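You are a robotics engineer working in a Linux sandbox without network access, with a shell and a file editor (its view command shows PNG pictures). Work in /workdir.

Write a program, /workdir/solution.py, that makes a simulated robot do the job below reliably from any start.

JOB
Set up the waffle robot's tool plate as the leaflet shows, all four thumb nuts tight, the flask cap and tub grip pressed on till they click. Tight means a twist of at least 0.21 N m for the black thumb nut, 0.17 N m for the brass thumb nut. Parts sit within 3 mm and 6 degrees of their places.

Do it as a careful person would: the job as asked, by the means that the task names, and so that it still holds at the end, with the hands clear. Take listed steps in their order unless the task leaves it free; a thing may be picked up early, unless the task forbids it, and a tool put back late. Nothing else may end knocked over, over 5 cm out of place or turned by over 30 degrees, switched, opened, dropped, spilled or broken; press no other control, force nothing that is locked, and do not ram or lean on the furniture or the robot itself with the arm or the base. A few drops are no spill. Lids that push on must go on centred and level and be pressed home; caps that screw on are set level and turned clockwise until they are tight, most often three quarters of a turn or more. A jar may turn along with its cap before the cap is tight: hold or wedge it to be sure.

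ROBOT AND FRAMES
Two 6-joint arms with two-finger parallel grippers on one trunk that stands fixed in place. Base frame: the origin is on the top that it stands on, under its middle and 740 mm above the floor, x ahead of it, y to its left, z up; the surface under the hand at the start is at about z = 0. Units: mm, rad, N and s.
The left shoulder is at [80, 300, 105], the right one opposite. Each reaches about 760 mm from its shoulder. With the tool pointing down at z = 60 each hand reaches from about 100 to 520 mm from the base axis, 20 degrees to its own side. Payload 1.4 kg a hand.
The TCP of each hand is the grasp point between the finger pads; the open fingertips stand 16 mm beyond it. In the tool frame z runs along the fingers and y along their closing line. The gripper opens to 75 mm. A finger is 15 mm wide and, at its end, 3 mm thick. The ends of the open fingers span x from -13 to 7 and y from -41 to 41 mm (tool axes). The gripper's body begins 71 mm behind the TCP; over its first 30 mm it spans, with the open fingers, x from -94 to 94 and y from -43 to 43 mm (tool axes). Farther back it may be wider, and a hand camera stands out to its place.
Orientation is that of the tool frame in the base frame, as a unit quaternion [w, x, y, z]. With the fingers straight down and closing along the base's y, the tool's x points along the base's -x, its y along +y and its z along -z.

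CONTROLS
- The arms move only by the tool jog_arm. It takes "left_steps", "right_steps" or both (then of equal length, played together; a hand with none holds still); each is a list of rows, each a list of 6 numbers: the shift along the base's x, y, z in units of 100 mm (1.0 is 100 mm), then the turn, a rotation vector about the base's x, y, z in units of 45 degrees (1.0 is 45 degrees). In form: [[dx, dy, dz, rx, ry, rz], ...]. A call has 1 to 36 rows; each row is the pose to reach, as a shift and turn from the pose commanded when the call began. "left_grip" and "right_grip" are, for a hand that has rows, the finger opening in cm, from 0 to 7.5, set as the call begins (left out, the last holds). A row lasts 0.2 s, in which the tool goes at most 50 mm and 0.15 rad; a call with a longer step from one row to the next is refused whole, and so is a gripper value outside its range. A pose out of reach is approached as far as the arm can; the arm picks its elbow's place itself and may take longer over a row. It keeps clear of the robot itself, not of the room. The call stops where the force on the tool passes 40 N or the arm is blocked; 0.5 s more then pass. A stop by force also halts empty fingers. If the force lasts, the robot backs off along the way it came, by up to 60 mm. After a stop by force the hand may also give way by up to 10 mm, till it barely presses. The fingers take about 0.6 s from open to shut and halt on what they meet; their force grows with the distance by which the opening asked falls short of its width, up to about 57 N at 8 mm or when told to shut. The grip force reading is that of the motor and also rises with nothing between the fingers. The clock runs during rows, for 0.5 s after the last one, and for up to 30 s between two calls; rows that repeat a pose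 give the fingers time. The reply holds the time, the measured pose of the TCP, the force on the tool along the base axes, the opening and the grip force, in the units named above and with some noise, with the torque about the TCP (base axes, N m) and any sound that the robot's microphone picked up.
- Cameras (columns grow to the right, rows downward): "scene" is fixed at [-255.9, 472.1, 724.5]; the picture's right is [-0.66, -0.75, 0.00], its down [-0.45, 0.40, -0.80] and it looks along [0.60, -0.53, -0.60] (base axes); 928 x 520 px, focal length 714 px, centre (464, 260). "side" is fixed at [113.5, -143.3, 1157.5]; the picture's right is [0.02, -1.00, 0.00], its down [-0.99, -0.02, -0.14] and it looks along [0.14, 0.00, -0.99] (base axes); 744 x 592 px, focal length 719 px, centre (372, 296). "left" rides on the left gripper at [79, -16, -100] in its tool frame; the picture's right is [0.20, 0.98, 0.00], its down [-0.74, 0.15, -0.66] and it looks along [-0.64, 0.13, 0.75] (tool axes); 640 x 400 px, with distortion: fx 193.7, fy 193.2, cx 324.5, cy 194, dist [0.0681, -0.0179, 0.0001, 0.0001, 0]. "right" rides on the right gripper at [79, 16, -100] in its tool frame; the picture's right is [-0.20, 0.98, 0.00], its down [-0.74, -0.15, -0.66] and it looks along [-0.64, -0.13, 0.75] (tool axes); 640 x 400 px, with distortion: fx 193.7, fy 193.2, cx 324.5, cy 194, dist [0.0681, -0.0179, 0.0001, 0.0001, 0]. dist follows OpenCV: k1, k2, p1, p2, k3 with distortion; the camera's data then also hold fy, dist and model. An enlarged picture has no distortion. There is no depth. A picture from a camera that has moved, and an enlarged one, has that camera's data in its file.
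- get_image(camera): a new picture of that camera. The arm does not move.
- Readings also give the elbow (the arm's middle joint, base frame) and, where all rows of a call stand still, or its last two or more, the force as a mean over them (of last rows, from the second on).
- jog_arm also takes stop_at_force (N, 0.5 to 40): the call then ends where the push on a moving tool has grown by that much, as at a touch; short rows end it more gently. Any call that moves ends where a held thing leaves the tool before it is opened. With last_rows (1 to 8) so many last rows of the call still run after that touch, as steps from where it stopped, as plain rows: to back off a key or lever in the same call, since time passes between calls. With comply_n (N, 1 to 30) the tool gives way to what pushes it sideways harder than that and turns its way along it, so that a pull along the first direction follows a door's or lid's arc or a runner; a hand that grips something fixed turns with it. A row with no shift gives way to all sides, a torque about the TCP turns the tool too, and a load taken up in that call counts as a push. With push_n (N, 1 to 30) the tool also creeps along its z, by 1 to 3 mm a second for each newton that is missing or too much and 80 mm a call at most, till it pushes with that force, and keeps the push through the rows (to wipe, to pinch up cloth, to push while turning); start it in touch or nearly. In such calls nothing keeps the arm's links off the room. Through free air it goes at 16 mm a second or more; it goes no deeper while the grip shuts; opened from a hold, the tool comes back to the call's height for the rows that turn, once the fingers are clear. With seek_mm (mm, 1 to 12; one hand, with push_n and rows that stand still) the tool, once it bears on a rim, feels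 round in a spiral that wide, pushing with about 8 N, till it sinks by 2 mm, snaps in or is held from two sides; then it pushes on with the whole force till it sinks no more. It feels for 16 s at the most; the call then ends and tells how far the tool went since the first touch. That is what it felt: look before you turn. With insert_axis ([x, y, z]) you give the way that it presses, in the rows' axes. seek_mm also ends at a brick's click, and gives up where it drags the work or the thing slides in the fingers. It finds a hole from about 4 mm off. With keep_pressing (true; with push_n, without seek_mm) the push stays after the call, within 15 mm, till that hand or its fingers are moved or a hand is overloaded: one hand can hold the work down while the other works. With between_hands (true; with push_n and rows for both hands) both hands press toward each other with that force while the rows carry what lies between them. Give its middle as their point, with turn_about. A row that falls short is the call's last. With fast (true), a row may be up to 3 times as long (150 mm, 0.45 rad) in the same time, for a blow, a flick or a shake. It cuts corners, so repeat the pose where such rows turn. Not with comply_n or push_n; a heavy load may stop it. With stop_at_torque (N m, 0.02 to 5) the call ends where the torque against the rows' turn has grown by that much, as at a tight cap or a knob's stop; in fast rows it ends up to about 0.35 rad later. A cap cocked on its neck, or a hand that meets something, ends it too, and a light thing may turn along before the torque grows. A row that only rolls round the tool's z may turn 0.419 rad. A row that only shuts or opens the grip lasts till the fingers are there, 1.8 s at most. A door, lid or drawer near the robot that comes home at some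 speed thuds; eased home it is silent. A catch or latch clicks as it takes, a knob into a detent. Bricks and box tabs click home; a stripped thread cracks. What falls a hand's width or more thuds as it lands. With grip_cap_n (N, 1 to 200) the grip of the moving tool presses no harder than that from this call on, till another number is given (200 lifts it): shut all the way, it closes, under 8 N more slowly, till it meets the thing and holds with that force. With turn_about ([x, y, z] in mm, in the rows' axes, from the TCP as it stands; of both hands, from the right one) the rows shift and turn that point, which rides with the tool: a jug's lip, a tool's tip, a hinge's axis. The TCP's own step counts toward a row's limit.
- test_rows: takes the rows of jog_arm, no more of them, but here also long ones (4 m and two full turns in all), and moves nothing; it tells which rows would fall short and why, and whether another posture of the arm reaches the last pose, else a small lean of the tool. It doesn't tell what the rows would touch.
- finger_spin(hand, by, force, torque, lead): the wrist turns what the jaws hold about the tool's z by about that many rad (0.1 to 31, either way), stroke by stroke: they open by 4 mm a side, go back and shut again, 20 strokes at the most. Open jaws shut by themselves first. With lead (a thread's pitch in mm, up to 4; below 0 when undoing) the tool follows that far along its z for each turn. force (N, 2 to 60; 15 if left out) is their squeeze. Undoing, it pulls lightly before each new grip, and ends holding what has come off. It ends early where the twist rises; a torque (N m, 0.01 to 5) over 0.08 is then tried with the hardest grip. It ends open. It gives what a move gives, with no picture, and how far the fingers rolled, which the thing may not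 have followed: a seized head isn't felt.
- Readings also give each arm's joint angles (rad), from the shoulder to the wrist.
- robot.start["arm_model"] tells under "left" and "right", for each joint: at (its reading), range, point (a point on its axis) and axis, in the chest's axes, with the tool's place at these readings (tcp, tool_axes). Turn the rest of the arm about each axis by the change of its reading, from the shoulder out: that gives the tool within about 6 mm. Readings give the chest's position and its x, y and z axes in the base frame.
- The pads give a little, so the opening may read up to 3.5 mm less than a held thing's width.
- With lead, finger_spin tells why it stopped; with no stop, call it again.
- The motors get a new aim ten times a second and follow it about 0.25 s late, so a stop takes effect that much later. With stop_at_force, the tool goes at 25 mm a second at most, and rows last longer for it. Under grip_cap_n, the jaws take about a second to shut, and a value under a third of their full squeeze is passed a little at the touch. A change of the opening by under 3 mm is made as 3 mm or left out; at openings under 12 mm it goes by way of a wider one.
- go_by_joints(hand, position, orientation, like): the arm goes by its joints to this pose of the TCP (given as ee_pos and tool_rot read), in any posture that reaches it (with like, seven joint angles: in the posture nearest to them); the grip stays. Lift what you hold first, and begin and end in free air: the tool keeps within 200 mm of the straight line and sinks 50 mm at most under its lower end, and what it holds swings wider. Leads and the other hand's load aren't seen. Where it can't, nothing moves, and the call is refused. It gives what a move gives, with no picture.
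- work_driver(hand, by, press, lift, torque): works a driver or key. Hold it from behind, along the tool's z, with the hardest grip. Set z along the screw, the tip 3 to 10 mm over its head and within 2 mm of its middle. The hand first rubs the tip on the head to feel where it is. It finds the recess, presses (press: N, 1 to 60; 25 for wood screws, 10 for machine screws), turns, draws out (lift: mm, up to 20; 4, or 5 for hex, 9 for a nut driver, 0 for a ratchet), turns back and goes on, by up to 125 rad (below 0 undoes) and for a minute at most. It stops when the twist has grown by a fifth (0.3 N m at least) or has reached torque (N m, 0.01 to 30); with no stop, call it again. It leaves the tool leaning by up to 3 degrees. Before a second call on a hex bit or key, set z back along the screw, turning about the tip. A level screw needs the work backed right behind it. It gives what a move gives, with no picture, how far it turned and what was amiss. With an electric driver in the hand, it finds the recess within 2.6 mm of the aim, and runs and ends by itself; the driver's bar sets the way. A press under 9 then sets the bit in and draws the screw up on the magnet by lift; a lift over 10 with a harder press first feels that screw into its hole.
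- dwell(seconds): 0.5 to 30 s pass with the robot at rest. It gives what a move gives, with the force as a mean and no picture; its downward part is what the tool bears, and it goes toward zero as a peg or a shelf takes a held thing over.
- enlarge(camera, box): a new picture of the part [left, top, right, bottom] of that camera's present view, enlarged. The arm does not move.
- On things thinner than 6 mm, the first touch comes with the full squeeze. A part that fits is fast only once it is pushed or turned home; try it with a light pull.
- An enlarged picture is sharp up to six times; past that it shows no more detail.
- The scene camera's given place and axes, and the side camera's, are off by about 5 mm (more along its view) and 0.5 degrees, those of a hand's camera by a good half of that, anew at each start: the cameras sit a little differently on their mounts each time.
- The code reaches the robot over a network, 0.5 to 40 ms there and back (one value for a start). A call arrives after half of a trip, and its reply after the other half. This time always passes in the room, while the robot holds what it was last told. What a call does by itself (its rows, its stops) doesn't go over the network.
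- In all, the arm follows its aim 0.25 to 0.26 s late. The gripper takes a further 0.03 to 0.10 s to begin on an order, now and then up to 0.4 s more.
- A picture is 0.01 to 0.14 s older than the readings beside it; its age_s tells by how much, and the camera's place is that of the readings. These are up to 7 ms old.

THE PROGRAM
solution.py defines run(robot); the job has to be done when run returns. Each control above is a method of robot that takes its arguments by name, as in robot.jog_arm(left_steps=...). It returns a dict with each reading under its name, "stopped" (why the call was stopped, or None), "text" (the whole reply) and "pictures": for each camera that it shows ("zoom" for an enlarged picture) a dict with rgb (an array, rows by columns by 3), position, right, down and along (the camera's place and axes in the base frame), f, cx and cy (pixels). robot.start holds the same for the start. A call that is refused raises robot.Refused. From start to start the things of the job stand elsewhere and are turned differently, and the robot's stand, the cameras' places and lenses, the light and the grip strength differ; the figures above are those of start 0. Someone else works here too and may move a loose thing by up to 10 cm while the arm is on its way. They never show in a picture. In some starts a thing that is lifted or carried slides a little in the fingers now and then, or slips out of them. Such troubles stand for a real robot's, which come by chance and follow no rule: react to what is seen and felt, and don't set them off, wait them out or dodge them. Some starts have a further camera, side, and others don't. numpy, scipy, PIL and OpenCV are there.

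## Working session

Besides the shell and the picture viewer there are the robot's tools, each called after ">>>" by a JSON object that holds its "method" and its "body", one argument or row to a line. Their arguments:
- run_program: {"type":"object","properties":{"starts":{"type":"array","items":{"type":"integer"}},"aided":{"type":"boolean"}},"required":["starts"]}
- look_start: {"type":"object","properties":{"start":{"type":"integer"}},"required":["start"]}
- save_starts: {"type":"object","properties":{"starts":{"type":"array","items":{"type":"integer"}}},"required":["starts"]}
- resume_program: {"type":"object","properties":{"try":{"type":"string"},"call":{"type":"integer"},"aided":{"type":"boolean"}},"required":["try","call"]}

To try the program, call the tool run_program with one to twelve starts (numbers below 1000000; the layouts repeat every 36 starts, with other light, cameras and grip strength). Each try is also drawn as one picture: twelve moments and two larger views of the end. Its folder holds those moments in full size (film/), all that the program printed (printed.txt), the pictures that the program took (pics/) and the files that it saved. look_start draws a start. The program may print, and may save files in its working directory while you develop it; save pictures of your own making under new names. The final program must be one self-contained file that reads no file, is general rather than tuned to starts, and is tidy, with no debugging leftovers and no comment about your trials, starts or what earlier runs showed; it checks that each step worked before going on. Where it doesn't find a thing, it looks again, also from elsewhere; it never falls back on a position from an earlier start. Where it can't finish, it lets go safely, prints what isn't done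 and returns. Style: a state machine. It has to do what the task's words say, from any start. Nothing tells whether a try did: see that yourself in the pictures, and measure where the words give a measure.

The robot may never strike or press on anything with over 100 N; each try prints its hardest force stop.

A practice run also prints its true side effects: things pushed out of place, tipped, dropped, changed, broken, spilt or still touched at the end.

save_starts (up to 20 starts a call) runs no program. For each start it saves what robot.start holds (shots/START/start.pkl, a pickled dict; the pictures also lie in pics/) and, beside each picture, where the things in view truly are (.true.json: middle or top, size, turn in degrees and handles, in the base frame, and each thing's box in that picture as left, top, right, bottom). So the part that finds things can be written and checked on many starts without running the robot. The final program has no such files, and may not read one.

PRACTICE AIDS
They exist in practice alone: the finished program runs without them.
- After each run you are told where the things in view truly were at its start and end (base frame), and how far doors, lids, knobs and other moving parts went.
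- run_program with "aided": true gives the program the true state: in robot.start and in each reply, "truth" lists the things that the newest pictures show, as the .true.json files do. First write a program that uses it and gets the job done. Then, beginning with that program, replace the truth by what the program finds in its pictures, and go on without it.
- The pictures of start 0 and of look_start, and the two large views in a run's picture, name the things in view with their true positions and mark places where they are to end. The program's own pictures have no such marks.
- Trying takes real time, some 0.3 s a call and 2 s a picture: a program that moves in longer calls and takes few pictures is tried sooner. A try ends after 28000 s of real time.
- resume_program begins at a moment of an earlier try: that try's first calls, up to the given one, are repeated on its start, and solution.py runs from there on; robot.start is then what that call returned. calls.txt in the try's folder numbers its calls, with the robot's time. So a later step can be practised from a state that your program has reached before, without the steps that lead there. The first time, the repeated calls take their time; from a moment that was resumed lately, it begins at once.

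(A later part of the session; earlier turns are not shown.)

```bash
cd /workdir; wc -l src/*.py; cat dev/cfg.json; cat src/e_parts.py
```

```text
    94 src/a_geometry.py
    87 src/b_kinematics.py
   367 src/c_shapes.py
   276 src/d_views.py
   165 src/e_parts.py
   346 src/f_world.py
   108 src/f_world2.py
   254 src/g_finder.py
   115 src/g_hunt.py
   297 src/h_planner.py
   268 src/i_rig.py
   498 src/j_job.py
  2875 total
{"keep":0,"drop":0.3}
from d_views import *

# ------------------------------------------------------------------------------------- parts

UPRIGHT = np.eye(4)


def lowest(shape, pose):
    return apply(pose, np.vstack(shape.solids))[:, 2].min()


@dataclass
class Pinch:
    """A place where two faces of a part can be taken between the fingers."""
    centre: tuple
    axis: np.ndarray
    width: float
    depth: float  # how far the fingertips best reach beyond the centre
    cost: float = 0.0


@dataclass(eq=False)
class Kind:
    name: str
    shape: Shape
    colour: str = 'grey'
    core: tuple = ()  # width, length, bottom and top of the plain piece by which it is spotted
    pinches: tuple = ()
    count: int = 1
    folds: int = 1  # how many times it looks the same in a turn; 0 if it is round
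    fixed: bool = False
    support: float = 0.5  # the share of its edges that a picture must show
    squeeze: float = 200.0  # the most that the fingers may press on it (N)
    play: float = 0.0  # how far it can shift in its seat
    reversible: bool = False  # it looks much the same turned end for end
    plain: float = 0.75  # the share of its edges that a close picture usually shows at least
    tips: tuple = ((X, 0),)  # the ways it may lie on the table, the usual one first
    tumbles: tuple = ()  # further ways in which it may lie after a fall

    def doubt(self, pose, deviations):
        """The covariance of a twist of such a part. A round one's turn about its axis is left out."""
        root = np.diag(deviations)
        if not self.folds:
            root[3:] -= 0.99 * np.outer(pose[:3, 2], pose[:3, 2]) @ root[3:]
        return root @ root.T

    @cached_property
    def rests(self):
        tipped = [turn(axis, degrees * DEG) for axis, degrees in self.tips + self.tumbles]
        return [shift(z=-lowest(self.shape, each)) @ each for each in tipped]

    @cached_property
    def symmetries(self):
        count = self.folds or 24
        return np.array([turn(Z, 2 * np.pi * i / count) for i in range(count)])

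    def reversals(self, pose):
        """The poses in which such a part is turned end for end in the same place."""
        turned = [pose @ about(Z * np.mean(self.core[2:]), np.r_[0, 0, 0, np.pi * axis])
                  for axis in ((X, Y, Z) if self.folds == 1 else (Y,))]
        return [each for each in turned if each[2, 2] > -0.7 or (X, 180) in self.tumbles]

    def rest_index(self, pose):
        """In which of its ways such a part lies."""
        return next((i for i, rest in enumerate(self.rests) if self.same_side_up(pose, rest)), 0)

    def same_side_up(self, pose, other):
        return ((pose @ self.symmetries)[:, 2, :3] @ other[2, :3]).max() > 0.8

    def mismatch(self, pose, other):
        """How far apart two poses of such a part are: their middles, and their turn."""
        turns = norm(rotvec(pose[:3, :3].T @ (other @ self.symmetries)[:, :3, :3]))
        if not self.folds:
            turns = np.arccos(np.clip(pose[:3, 2] @ other[:3, 2], -1, 1))
        return norm(apply(pose, self.shape.middle) - apply(other, self.shape.middle)), turns.min()

    def sits(self, pose, goal, height=0.0):
        """Whether such a part is at its goal, or at most so high over it."""
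        error = (pose - goal)[:3, 3]
        return norm(error[:2]) < 2.5 and -3 < error[2] < height + 1.8 and self.mismatch(pose, goal)[1] < 4.5 * DEG


def tab_pinch(kind):
    return Pinch((0, HOLE_Y[kind] + 11, 6), X, 30, 4)


OVER = ((X, 90), (X, 180))
KINDS = {kind.name: kind for kind in (
    Kind('plate', plate_shape(), 'grey', (350, 200, 0, 12), fixed=True),
    Kind('leaflet', leaflet_shape(), fixed=True),
    Kind('stand', stand_shape(), 'grey', (46, 46, 0, 52), folds=4, fixed=True),
    Kind('cradle', mount_shape('cradle'), 'blue', (58, 130, 0, 16),
         (Pinch((0, -45, 9), X, 58, 6), Pinch((0, -10, 9), X, 58, 6, 1),
          Pinch((0, 40, 9), X, 58, 6, 4), tab_pinch('cradle'))),
    Kind('holder', mount_shape('holder'), 'red', (58, 58, 0, 36),
         (tab_pinch('holder'), Pinch((0, -5, 22), X, 58, 10, 0.5), Pinch((0, 0, 24), Y, 58, 9, 2))),
    Kind('dock', mount_shape('dock'), 'black', (70, 54, 0, 12),
         (tab_pinch('dock'), Pinch((25, 0, 7), Y, 54, 4, 3), Pinch((-25, 0, 7), Y, 54, 4, 3)),
         plain=0.6),
    Kind('nut', nut_shape(28, 19, 8.7), 'black', (28, 28, 5, 16), (Pinch((0, 0, 10.5), X, 28, 7),),
         count=3, folds=0, plain=0.65, tumbles=OVER),
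    Kind('body', fork_body_shape(), 'grey', (60, 44, 0, 16),
         (Pinch((0, 0, 13), X, 60, 3.5), Pinch((0, 0, 13), Y, 44, 3.5), Pinch((0, 0, 8), X, 60, 5),
          Pinch((0, 0, 8), Y, 44, 5)), folds=2, play=1, tumbles=((X, 90), (Y, 90))),
    Kind('skewer', skewer_shape(), 'white', (12, 36, 0, 12),
         (Pinch((0, 0, 9.5), X, 12, 2), Pinch((0, 9, 9.5), X, 12, 2),
          Pinch((0, -9, 9.5), X, 12, 2, 0.5), Pinch((0, 0, 7), X, 12, 4),
          Pinch((0, 0, 11), Y, 36, 2, 4)), count=2, play=1),
    Kind('clamp', clamp_shape(), 'grey', (60, 36, 0, 16),
         (Pinch((0, 0, 9), X, 60, 6), Pinch((0, 0, 9), Y, 36, 6)), folds=2, play=1,
         tumbles=(*OVER, (Y, 90))),
    Kind('brass', nut_shape(24, 18, 6.6), 'yellow', (24, 24, 5, 16),
         (Pinch((0, 0, 10.5), X, 24, 7),), folds=0, tumbles=OVER),
    Kind('tub', tub_shape(), 'white', (50, 122, 0, 36),
         (Pinch((0, 10, 30), X, 50, 12), Pinch((0, 47, 26), X, 50, 10),
          Pinch((0, -30, 30), X, 50, 12, 2), Pinch((0, 48, 28), Y, 26, 6, 4)),
         support=0.45, plain=0.6, play=1),
    Kind('flask', flask_shape(), 'white', (46, 46, 14, 26), (Pinch((0, 0, 68), X, 21, 12),),
         folds=0, support=0.45, plain=0.65, play=1.3, tumbles=((X, 101),)),
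    Kind('grip', grip_shape(), 'grey', (32, 22, 0, 27),
         (Pinch((0, 0, 13.5), X, 32, 8), Pinch((0, 0, 13.5), X, 32, 2, 1),
          Pinch((0, 0, 13.5), Y, 22, 8), Pinch((0, 0, 13.5), Z, 27, 6, 1)),
         folds=2, reversible=True, plain=0.7, play=1, tips=((X, 90), (X, 0)), tumbles=((X, 180), (Y, 90))),
    Kind('cap', cap_shape(), 'yellow', (29, 29, 0, 18), (Pinch((0, 0, 10), X, 29, 7),), folds=0,
         play=1.3, tumbles=OVER),
    Kind('brush', brush_shape(), 'green', (30, 30, 48, 72), (Pinch((0, 0, 61), X, 30, 9),), folds=0,
         tumbles=((X, 88), (X, 180))),
    Kind('pull', pull_shape(), 'corded', (51, 37, 0, 32),
         (Pinch((0, 0, 18), Y, 37, 11), Pinch((0, 0, 18), X, 51, 11)), folds=2, support=0.45,
         plain=0.7, tumbles=(*OVER, (Y, 90))),
)}
OPEN_FINGERS = Kind('fingers', open_fingers_shape(), fixed=True, support=0.6)


@dataclass(eq=False)
class Step:
    """One part's place in the leaflet."""
    label: str
    part: str
    base: str  # the part that it sits on
    seat: tuple  # where it ends, in that part's frame
    travel: float  # how far above its seat it first meets anything
    bearing: float = 0.0  # how far above its seat it comes to rest by its own weight
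    lead: float = 0.0  # the pitch of a nut's thread
    twist: float = 0.0  # at which a nut is tight (N m)
    clicks: bool = False


def leaflet_steps():
    names = {'cradle': 'tub cradle', 'holder': 'flask holder', 'dock': 'fork dock'}
    for part, name in names.items():
        yield Step(name, part, 'plate', (STUD_X[part], STUD_Y - HOLE_Y[part], PLATE_TOP), 22)
    for part, name in names.items():
        yield Step(f'black nut of the {name}', 'nut', 'plate', (STUD_X[part], STUD_Y, 22), 12, 7, 1.25, 0.21)
    yield Step('fork body', 'body', 'dock', (0, 0, 4), 8)
    yield Step('left skewer', 'skewer', 'body', (-19, 0, 10), 6)
    yield Step('right skewer', 'skewer', 'body', (19, 0, 10), 6)
    yield Step('fork clamp', 'clamp', 'body', (0, 0, 19.5), 25.5)
    yield Step('brass nut', 'brass', 'body', (0, 0, 35.5), 9.5, 5.5, 1.0, 0.17)
    yield Step('batter tub', 'tub', 'cradle', (0, 0, 4), 12)
    yield Step('flask', 'flask', 'holder', (0, 0, 4), 32)
    yield Step('tub grip', 'grip', 'tub', (0, 50, 36), 10, 4, clicks=True)
    yield Step('flask cap', 'cap', 'flask', (0, 0, 79.5), 12.5, 3.5, clicks=True)
    yield Step('oil brush', 'brush', 'plate', (*TUBE, 16), 48)
    yield Step('pull block', 'pull', 'plate', (*PULL_PINS, PLATE_TOP), 14)
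```

```bash
cd /workdir; cat src/j_job.py
```

```text
from i_rig import *

# --------------------------------------------------------------------------------------- job

# Postures (of the right arm, in degrees) from which the hand's camera looks down on the table.
LOOKOUTS = ((25, 0, -10, -6, 20, -90), (15, 10, -20, -6, -20, 90), (-30, 0, -10, -6, -20, 90),
            (5, -14, 0, -6, 0, 0))
MORE_LOOKOUTS = ((55, 10, -20, -6, 0, 0), (-20, 15, -25, -6, 0, 0), (-65, 0, -10, -6, 0, 0),
                 (50, 0, -10, -6, -20, 90), (-60, 0, -10, -6, 20, -90), (20, 20, -30, -6, 0, 0))
MOST_TRIES, MOST_MISHAPS, MOST_PROBES = 12, 10, 16
TABLE_POINTS = AREA[20:-10:10, 35:-35:10].reshape(-1, 3) + 10 * Z


def corners_of(shape, pose, margin):
    points = apply(pose, np.vstack(shape.solids))
    return (points[:, None] + margin * np.r_[np.eye(3), -np.eye(3)]).reshape(-1, 3)


class Job:
    """The state machine. Each state is a method that returns the next one."""

    def __init__(self, robot):
        self.rig = Rig(robot)
        self.world = self.rig.world
        self.steps, self.done = list(leaflet_steps()), {}
        self.grasps = {kind: Grasps(kind) for kind in KINDS.values() if kind.pinches}
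        self.body = self.hand = self.move = self.stroke = self.taken_at = self.view = None
        self.tries = self.surveys = self.audits = self.mishaps = self.probes = self.strokes = 0
        self.hover, self.drags = 0.0, []

    def run(self):
        state = self.survey
        while state:
            try:
                state = state()
            except Slipped:
                state = self.lose_load
            except (Blocked, self.rig.robot.Refused):
                self.mishaps += 1
                state = self.back_off if self.mishaps < MOST_MISHAPS + 4 else self.abandon

    # -- what the states share

    @property
    def step(self):
        return self.steps[0]

    @property
    def base(self):
        return self.world.named(self.step.base)[0]

    def goal(self, step=None):
        step = step or self.step
        return self.world.named(step.base)[0].local @ shift(*step.seat)

    def target(self):
        """Where the present move is to leave the part."""
        return self.goal() @ self.move.target if self.move.final else self.move.target

    def grasp_pose(self):
        pose, move = self.body.local, self.move
        return skewed(pose @ move.grasp, pose @ move.centre[:, None], move.skew)

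    def placing_pose(self, height):
        """The tool's pose with the part so high over its target."""
        return shift(z=height) @ self.target() @ inv(self.body.local)

    def can_place(self):
        """Whether the part can still be set down, as it now sits between the fingers."""
        tool, terrain = self.placing_pose(0), terrain_of(self.world)
        return (self.world.solve(self.hand, tool)[1] > 0
                and terrain.gap(terrain.bare, tool, np.r_[BODY_POINTS, fingers_at(self.move.width + 3)]) > -1)

    def height(self):
        return (self.world.pose(self.body) - self.target())[2, 3]

    def placed(self, height=0.0):
        """Whether the part is in its place, or at most so high over it. A click outweighs the sight."""
        body = self.body
        if body.clicked:
            return self.near_seat(body, self.step)
        return body.kind.sits(body.local, self.goal(), height + min(0.25 * (self.tries - 1), 1))

    def near_seat(self, body, step):
        if body.local is None or self.world.named(step.base)[0].local is None:
            return False
        return body.kind.mismatch(body.local, self.goal(step))[0] < 10

    def plan(self, planner, *terms):
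        """Finds a move for the part whose two ends the robot says it can reach."""
        world, body = self.world, self.body
        for _ in range(15):
            self.move = planner(world, body, self.grasps[body.kind], *terms)
            if not self.move:
                break
            self.hand, body.local = self.move.hand, body.local @ self.move.twin
            ends = self.grasp_pose(), self.target() @ self.move.grasp
            barred = [(self.hand, pose) for pose in ends if not self.rig.reaches(self.hand, pose)]
            if not barred:
                return True
            world.shunned += barred
        return False

    def on_nut(self):
        """The tool's poses in a stroke on the nut."""
        return shift(*self.goal()[:2, 3], self.body.local[2, 3]) @ self.stroke

    def turn_back(self):
        """Lets go of the nut, returns to the stroke's start and sees how far down it is."""
        poses, tool = self.on_nut(), self.world.tool(self.hand)
        nearest = norm(rotvec(inv(tool) @ poses)).argmin()
        self.rig.trace(self.hand, poses[nearest::-1], 8, 0.38, opening=self.body.kind.core[0] + 12, fast=True)
        self.world.loosen(self.body, spread(0.05, 0.4, 0.05, 0))
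        self.world.jostle(self.goal()[:3, 3])
        self.inspect()

    def ease_back(self, pose):
        """Turns a tight nut back from a tool pose until what it has dragged along is straight again."""
        for angle in np.array([3, 5, 6.5, 8]) * DEG:
            self.rig.glide(self.hand, about(self.goal()[:3, 3], np.r_[0, 0, 0, angle * Z]) @ pose, touching=True)
            if self.rig.reply[self.hand + '_moment'][2] < -0.14:
                break

    def view_from(self, camera, points=TABLE_POINTS):
        """A sharp view of as many of the points as a camera sees well."""
        if camera not in SIDES:
            return self.rig.look(camera, points, 1.25 * norm(self.rig.lenses[camera]['position'] - 330 * X))
        local = apply(inv(self.world.tool(camera) @ self.world.mount(camera)), points)
        return self.rig.look(camera, points[(norm(local) < 570) & (local[:, 1] < 0.4 * local[:, 2])], 500)

    def look_round(self, camera, bar):
        """Looks for all missing parts. From the second survey on, they may lie any way."""
        view = self.view_from(camera)
        if view:
            scan(self.world, view, bar)
            for body in self.world.missing():
                if self.surveys > 1 and body.lead is None and not body.kind.fixed:
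                    guess = Hunt(self.world, body).add(view, PLACES)
                    body.lead = guess.pose if guess and guess.support > body.kind.plain else None

    def hunt_for(self, body):
        """Looks from several sides round the place from which a part has gone."""
        likely = [body.lead]
        if self.steps and body.kind.name == self.step.part and self.base.local is not None:
            likely.append(shift(z=self.step.bearing) @ self.goal())
        hunt = Hunt(self.world, body, likely)
        point = middle = apply(body.lead, body.kind.shape.middle)
        for _ in range(7):
            hand = self.rig.look_out(point, [view.eye for view in hunt.views])
            view = self.view_from(hand, TABLE_POINTS[norm((TABLE_POINTS - point)[:, :2]) < 230])
            if view:
                self.world.observe(view)
                guess = hunt.add(view, PLACES[norm((PLACES - middle)[:, :2]) < 230])
                if guess and guess.certain:
                    hunt.enter(view, guess.pose)
                    break
                point = apply(guess.pose, body.kind.shape.middle) if guess else middle
        body.lead = None

    def inspect(self, *more, margin=14):
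        """Takes a close picture of the part. Tells how well it shows, or 0 if it is not there."""
        body = self.body
        points = [corners_of(body.kind.shape, pose, margin) for pose in (self.world.pose(body), *more)]
        self.view = self.rig.look(self.hand, np.vstack(points))
        support = self.world.observe(self.view).get(body, 0.0) if self.view else 0.0
        body.sure |= support >= body.kind.support
        return support * (support >= body.kind.support)

    def let_go(self):
        """Opens the fingers a little and lifts them off the part."""
        self.rig.open(self.hand, release_opening(self.move.width))
        self.rig.rise(self.hand, 28, touching=True)

    def lose_sight(self):
        self.world.forget(self.body)
        return self.search

    # -- the states

    def survey(self):
        rig, world = self.rig, self.world
        self.surveys += 1
        for hand in SIDES:
            rig.park(hand)
        for camera in rig.fixed_cameras:
            self.look_round(camera, 1.4)
        for lookouts, bar in ((LOOKOUTS, 1.4), (MORE_LOOKOUTS, 1.3)):
            for hand in SIDES:
                for count, lookout in enumerate(lookouts):
                    if world.missing() or self.surveys == 1 and lookouts is LOOKOUTS and count < 3:
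                        rig.swing(hand, posture(hand, lookout))
                        self.look_round(hand, bar)
        return self.choose

    def search(self):
        for body in self.world.missing():
            if body.lead is not None:
                self.hunt_for(body)
        return self.choose

    def choose(self):
        """Plans the next move of the leaflet's present step."""
        world = self.world
        if not self.steps:
            return self.audit
        for body in world.loose_parts():
            if body.local is not None and body.misses >= 2:
                world.forget(body)
        if any(body.lead is not None for body in world.missing()):
            return self.search
        bodies = [body for body in world.named(self.step.part) if body.local is not None and not body.fitted]
        if not bodies or self.base.local is None:
            return self.survey if self.surveys < 4 else self.finish
        self.tries += 1
        if self.tries > MOST_TRIES or self.mishaps >= MOST_MISHAPS:
            return self.finish
        bodies.sort(key=lambda body: norm((body.local - self.goal())[:2, 3]) * (body is not self.body))
        for self.body in bodies:
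            if self.step.lead and self.placed(self.step.bearing):
                return self.reach_nut
            if self.placed() and self.body.clicked == self.step.clicks:
                return self.check
            if self.plan(plan_move, self.step, self.goal()):
                return self.approach
        return self.clear_way if self.body.hunted else self.lose_sight()

    def clear_way(self):
        """Sets aside a loose part that is in the way."""
        body = self.body
        for self.body in in_the_way(self.world, body, self.grasps[body.kind], self.step, self.goal()):
            if self.plan(plan_aside):
                return self.approach
        self.body = body
        return self.shove

    def shove(self):
        """Pushes a part that cannot be gripped where it lies to a better place."""
        rig, body, planned = self.rig, self.body, self.body.local
        for self.hand, poses, way in plan_shoves(self.world, body, self.grasps[body.kind])[:200]:
            if rig.reaches(self.hand, *poses) and rig.reaches(self.hand, poses[0]):
                break
        else:
            return self.finish
        rig.travel(self.hand, poses[0], 40, tallest(self.world.loose_parts()))
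        rig.open(self.hand, FORK)
        self.inspect(margin=40)
        poses = shift(*(body.local - planned)[:2, 3]) @ poses
        rig.descend(self.hand, poses[0], 0)
        rig.trace(self.hand, poses, 5, touching=True)
        rig.trace(self.hand, poses[::-1], touching=True)
        rig.rise(self.hand, 40, touching=True)
        body.local = shift(*way) @ body.local
        return self.lose_sight()

    def approach(self):
        """Comes down on the part in stages, looking each time whether it still lies as planned."""
        rig, hand, body, planned = self.rig, self.hand, self.body, self.body.local
        floor = tallest(self.world.loose_parts())
        top = apply(body.local, np.vstack(body.kind.shape.solids))[:, 2].max()
        low = np.clip(top + 25 - self.grasp_pose()[2, 3], 30, 60)
        high = max(floor + 32 - self.grasp_pose()[2, 3], low)
        rig.travel(hand, self.grasp_pose(), high, floor)
        rig.open(hand, approach_opening(self.move.width, self.move.skew))
        self.world.loosen(body, spread(0.3, 0, 0, 0.5))
        supports = []
        for height, margin in ((high, 60), (low, 14), (10, 14))[int(high < low + 25):]:
            if height < high:
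                rig.descend(hand, self.grasp_pose(), height)
            supports.append(self.inspect(margin=margin))
            if not supports[-1]:
                return self.lose_sight()
            if (body.kind.reversible or body.hunted) and height < high:
                body.local = right_way_round(self.world, self.view, body)
            distance, angle = body.kind.mismatch(body.local, planned)
            if distance > 6 or angle > 6 * DEG:
                return self.choose
        if body.hunted or max(supports) >= body.kind.plain:
            return self.grasp
        rig.rise(hand, 28)
        return self.lose_sight()

    def grasp(self):
        rig, hand, body, move = self.rig, self.hand, self.body, self.move
        rig.settle(hand, shift(z=4) @ self.grasp_pose(), 0.8)
        rig.glide(hand, self.grasp_pose(), touching=True)
        rig.shut(hand, body.kind.squeeze)
        if not move.width - 4.5 < rig.gap(hand) < move.width + 2 + 30 * abs(move.skew):
            rig.open(hand, approach_opening(move.width, move.skew))
            rig.rise(hand, 28, touching=True)
            return self.lose_sight()
        tool = self.taken_at = self.world.tool(hand)
        pose, centre = body.local, (body.local @ move.centre)[:3]
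        closing = (pose @ move.grasp)[:3, 1]
        squeezed = np.r_[tool[:3, 1] * ((tool[:3, 3] - centre) @ tool[:3, 1]), np.cross(closing, tool[:3, 1])]
        doubt = np.r_[0.4, 0.3, 0.3, np.array([0.6, 1, 0.6]) * DEG + abs(move.skew) / 2]
        self.world.take(body, hand, about(centre, squeezed) @ pose, doubt)
        body.width = move.width
        rig.rise(hand, 8)
        self.inspect()
        return self.carry

    def carry(self):
        travel = self.step.travel if self.move.final else 0
        self.rig.travel(self.hand, self.placing_pose(travel + 5), 8)
        self.world.loosen(self.body, spread(0.15, 0.15, 0.3, 0.3))
        if not self.inspect(self.target()):
            self.world.loosen(self.body, np.r_[4, 0.5, 4, 2 * DEG, 12 * DEG, 2 * DEG])
            if not self.inspect(margin=30):
                return self.put_back
        if not self.can_place():
            return self.put_back
        self.hover, self.probes = travel + 2, 0
        return self.align if self.move.final else self.set_down

    def set_down(self):
        self.rig.glide(self.hand, self.placing_pose(4))
        self.rig.glide(self.hand, self.placing_pose(-0.5), 2, touching=True)
        return self.release

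    def put_back(self):
        """Sets the part down where it was taken."""
        rig, hand, body = self.rig, self.hand, self.body
        tool = self.taken_at
        tool = shift(z=max(self.world.floor(tool[:3, 3]) - lowest(body.kind.shape, tool @ body.local), 0)) @ tool
        rig.travel(hand, tool, 15)
        rig.descend(hand, tool, 4)
        rig.glide(hand, tool, 2, touching=True)
        self.move.final = False
        return self.release

    def align(self):
        """Holds the part just over its seat, by sight."""
        self.probes += 1
        if self.probes > MOST_PROBES or not self.can_place():
            return self.put_back
        for _ in range(3):
            self.rig.glide(self.hand, self.placing_pose(self.hover), touching=self.hover < self.step.travel)
            self.inspect(self.target())
            error = twist_between(self.world.pose(self.body), self.target())
            if norm(error[:2]) < 0.8 and norm(error[3:]) < DEG:
                break
        return self.insert

    def insert(self):
        """Lowers the part. If it stands on a rim, the next try goes a little to one side."""
        rig, hand, step = self.rig, self.hand, self.step
        radius, angle = 0.45 * np.sqrt(max(self.probes - 2, 0)), 2.4 * self.probes
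        aside = shift(radius * np.cos(angle), radius * np.sin(angle))
        end, seated = step.bearing - 2, step.bearing + (0.9 + 0.1 * self.probes if step.lead else 2)
        rig.clicked = False
        for height in np.r_[np.arange(self.hover - 7, end + 3, -6), end]:
            rig.glide(hand, aside @ self.placing_pose(height), 3, touching=True)
            if step.clicks and rig.clicked:
                break
            if self.height() > (max(height + 2.8, seated) if height > end else seated):
                self.world.jostle(self.goal()[:3, 3])
                self.hover = min(self.height() + 3.5, step.travel + 2)
                return self.align
        self.world.jostle(self.goal()[:3, 3])
        return self.press if step.clicks else self.release

    def press(self):
        """Pushes harder and harder until the click."""
        rig, hand = self.rig, self.hand
        for height in self.height() - np.arange(3, 19, 3):
            if not rig.clicked:
                rig.glide(hand, self.placing_pose(height), 2, touching=True)
        rig.glide(hand, self.placing_pose(self.height()), 3, touching=True)
        if rig.clicked:
            self.body.clicked = True
            return self.release
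        self.hover = self.step.travel + 2
        return self.align

    def release(self):
        world, body = self.world, self.body
        if self.move.final:
            height = self.step.bearing if self.step.lead else 0
            world.put(body, shift(z=height) @ self.target(), spread(0.6, 0.9, 0.9, 1), self.base)
        else:
            world.put(body, world.settled(body.kind, world.pose(body)), spread(1.5, 0.1, 0.1, 2))
        self.let_go()
        if not self.inspect():
            return self.lose_sight()
        return self.check if self.move.final and not self.step.lead else self.choose

    def reach_nut(self):
        rig, body = self.rig, self.body
        self.hand, self.stroke = plan_stroke(self.world, body, self.goal()[:3, 3])
        rig.travel(self.hand, self.on_nut()[0], 25)
        rig.open(self.hand, body.kind.core[0] + 12)
        self.inspect()
        rig.settle(self.hand, self.on_nut()[0], 1.5)
        self.strokes, self.drags = 0, []
        return self.run_down

    def run_down(self):
        """One stroke with a light grip, which ends where the nut begins to bear."""
        rig, hand, body = self.rig, self.hand, self.body
        self.strokes += 1
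        if self.strokes > 20:
            rig.rise(hand, 28)
            return self.choose
        drops = np.arange(len(self.stroke)) * self.step.lead / 72
        poses = [shift(z=-drop) @ pose for drop, pose in zip(drops, self.on_nut())]
        free = rig.trace(hand, poses, 8, 0.38, touching=True, opening=0, grip_cap_n=26, stop_at_torque=0.1,
                         fast=True)
        drag = rig.reply[hand + '_moment'][2]
        if free:
            body.local = shift(z=-drops[-1]) @ body.local
            self.drags.append(drag)
        self.turn_back()
        return self.run_down if free and drag < np.median(self.drags) + 0.1 else self.tighten

    def tighten(self):
        """Turns the nut in small steps with a firm grip until the twist is well over its mark."""
        rig, hand, twists = self.rig, self.hand, [0, 0]
        rig.shut(hand, self.body.kind.squeeze)
        for pose in self.on_nut()[1:15]:
            rig.glide(hand, pose, touching=True)
            twists.append(rig.reply[hand + '_moment'][2] - np.median(self.drags or [0.1]))
            if min(twists[-2:]) > max(1.5 * self.step.twist, 0.28):
                break
        if min(twists[-2:]) < 1.25 * self.step.twist:
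            self.turn_back()
            return self.run_down
        if self.base.kind.play:
            self.ease_back(pose)
        rig.open(hand, self.body.kind.core[0] + 12)
        rig.rise(hand, 28)
        self.world.jostle(self.goal()[:3, 3])
        self.inspect()
        return self.check

    def check(self):
        body = self.body
        if not self.placed():
            return self.choose
        twins = body.local @ body.kind.symmetries
        body.local = twins[norm(rotvec(inv(self.goal()) @ twins)).argmin()]
        body.fitted, self.tries, self.world.shunned = True, 0, []
        self.done[self.steps.pop(0)] = body
        return self.choose

    def audit(self):
        """Looks the whole plate over. A step whose part has left its place is done again."""
        world, plate = self.world, self.world.named('plate')[0].local
        self.audits += 1
        for along in (-100, 0, 100):
            hand = self.rig.look_out(apply(plate, (along, 0, 40)))
            view = self.view_from(hand, apply(plate, grid(range(-170, 171, 20), range(-100, 101, 20), (0, 110))))
            if view:
                world.observe(view)
        for body in self.done.values():
            if body.misses >= 3:
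                world.forget(body)
                self.hunt_for(body)
        for step, body in list(self.done.items()):
            body.fitted = self.near_seat(body, step)
            if not body.fitted:
                self.steps.append(step)
                del self.done[step]
        return self.choose if self.steps and self.audits < 3 else self.finish

    def lose_load(self):
        self.world.forget(self.body)
        self.rig.open(self.hand, OPEN)
        self.rig.rise(self.hand, 30, touching=True)
        return self.search

    def back_off(self):
        """After an unforeseen touch or a refused move, goes up and takes stock."""
        hand = self.rig.moving
        if hand == self.hand:
            self.world.shunned.append((hand, self.rig.goal))
        self.rig.rise(hand, 30, touching=True)
        if self.rig.load(hand):
            return self.put_back
        self.look_round(hand, 1.4)
        return self.choose

    def finish(self):
        for hand in SIDES:
            self.rig.park(hand)
        return self.report

    def abandon(self):
        """When the arms can no longer be led, lets go where they are."""
        still = {f'{hand}_steps': [[0] * 6] * 4 for hand in SIDES}
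        self.rig.robot.jog_arm(left_grip=OPEN / 10, right_grip=OPEN / 10, **still)
        return self.report

    def report(self):
        print('Not done: ' + ', '.join(step.label for step in self.steps) if self.steps else 'The plate is set up.')


def run(robot):
    Job(robot).run()
```

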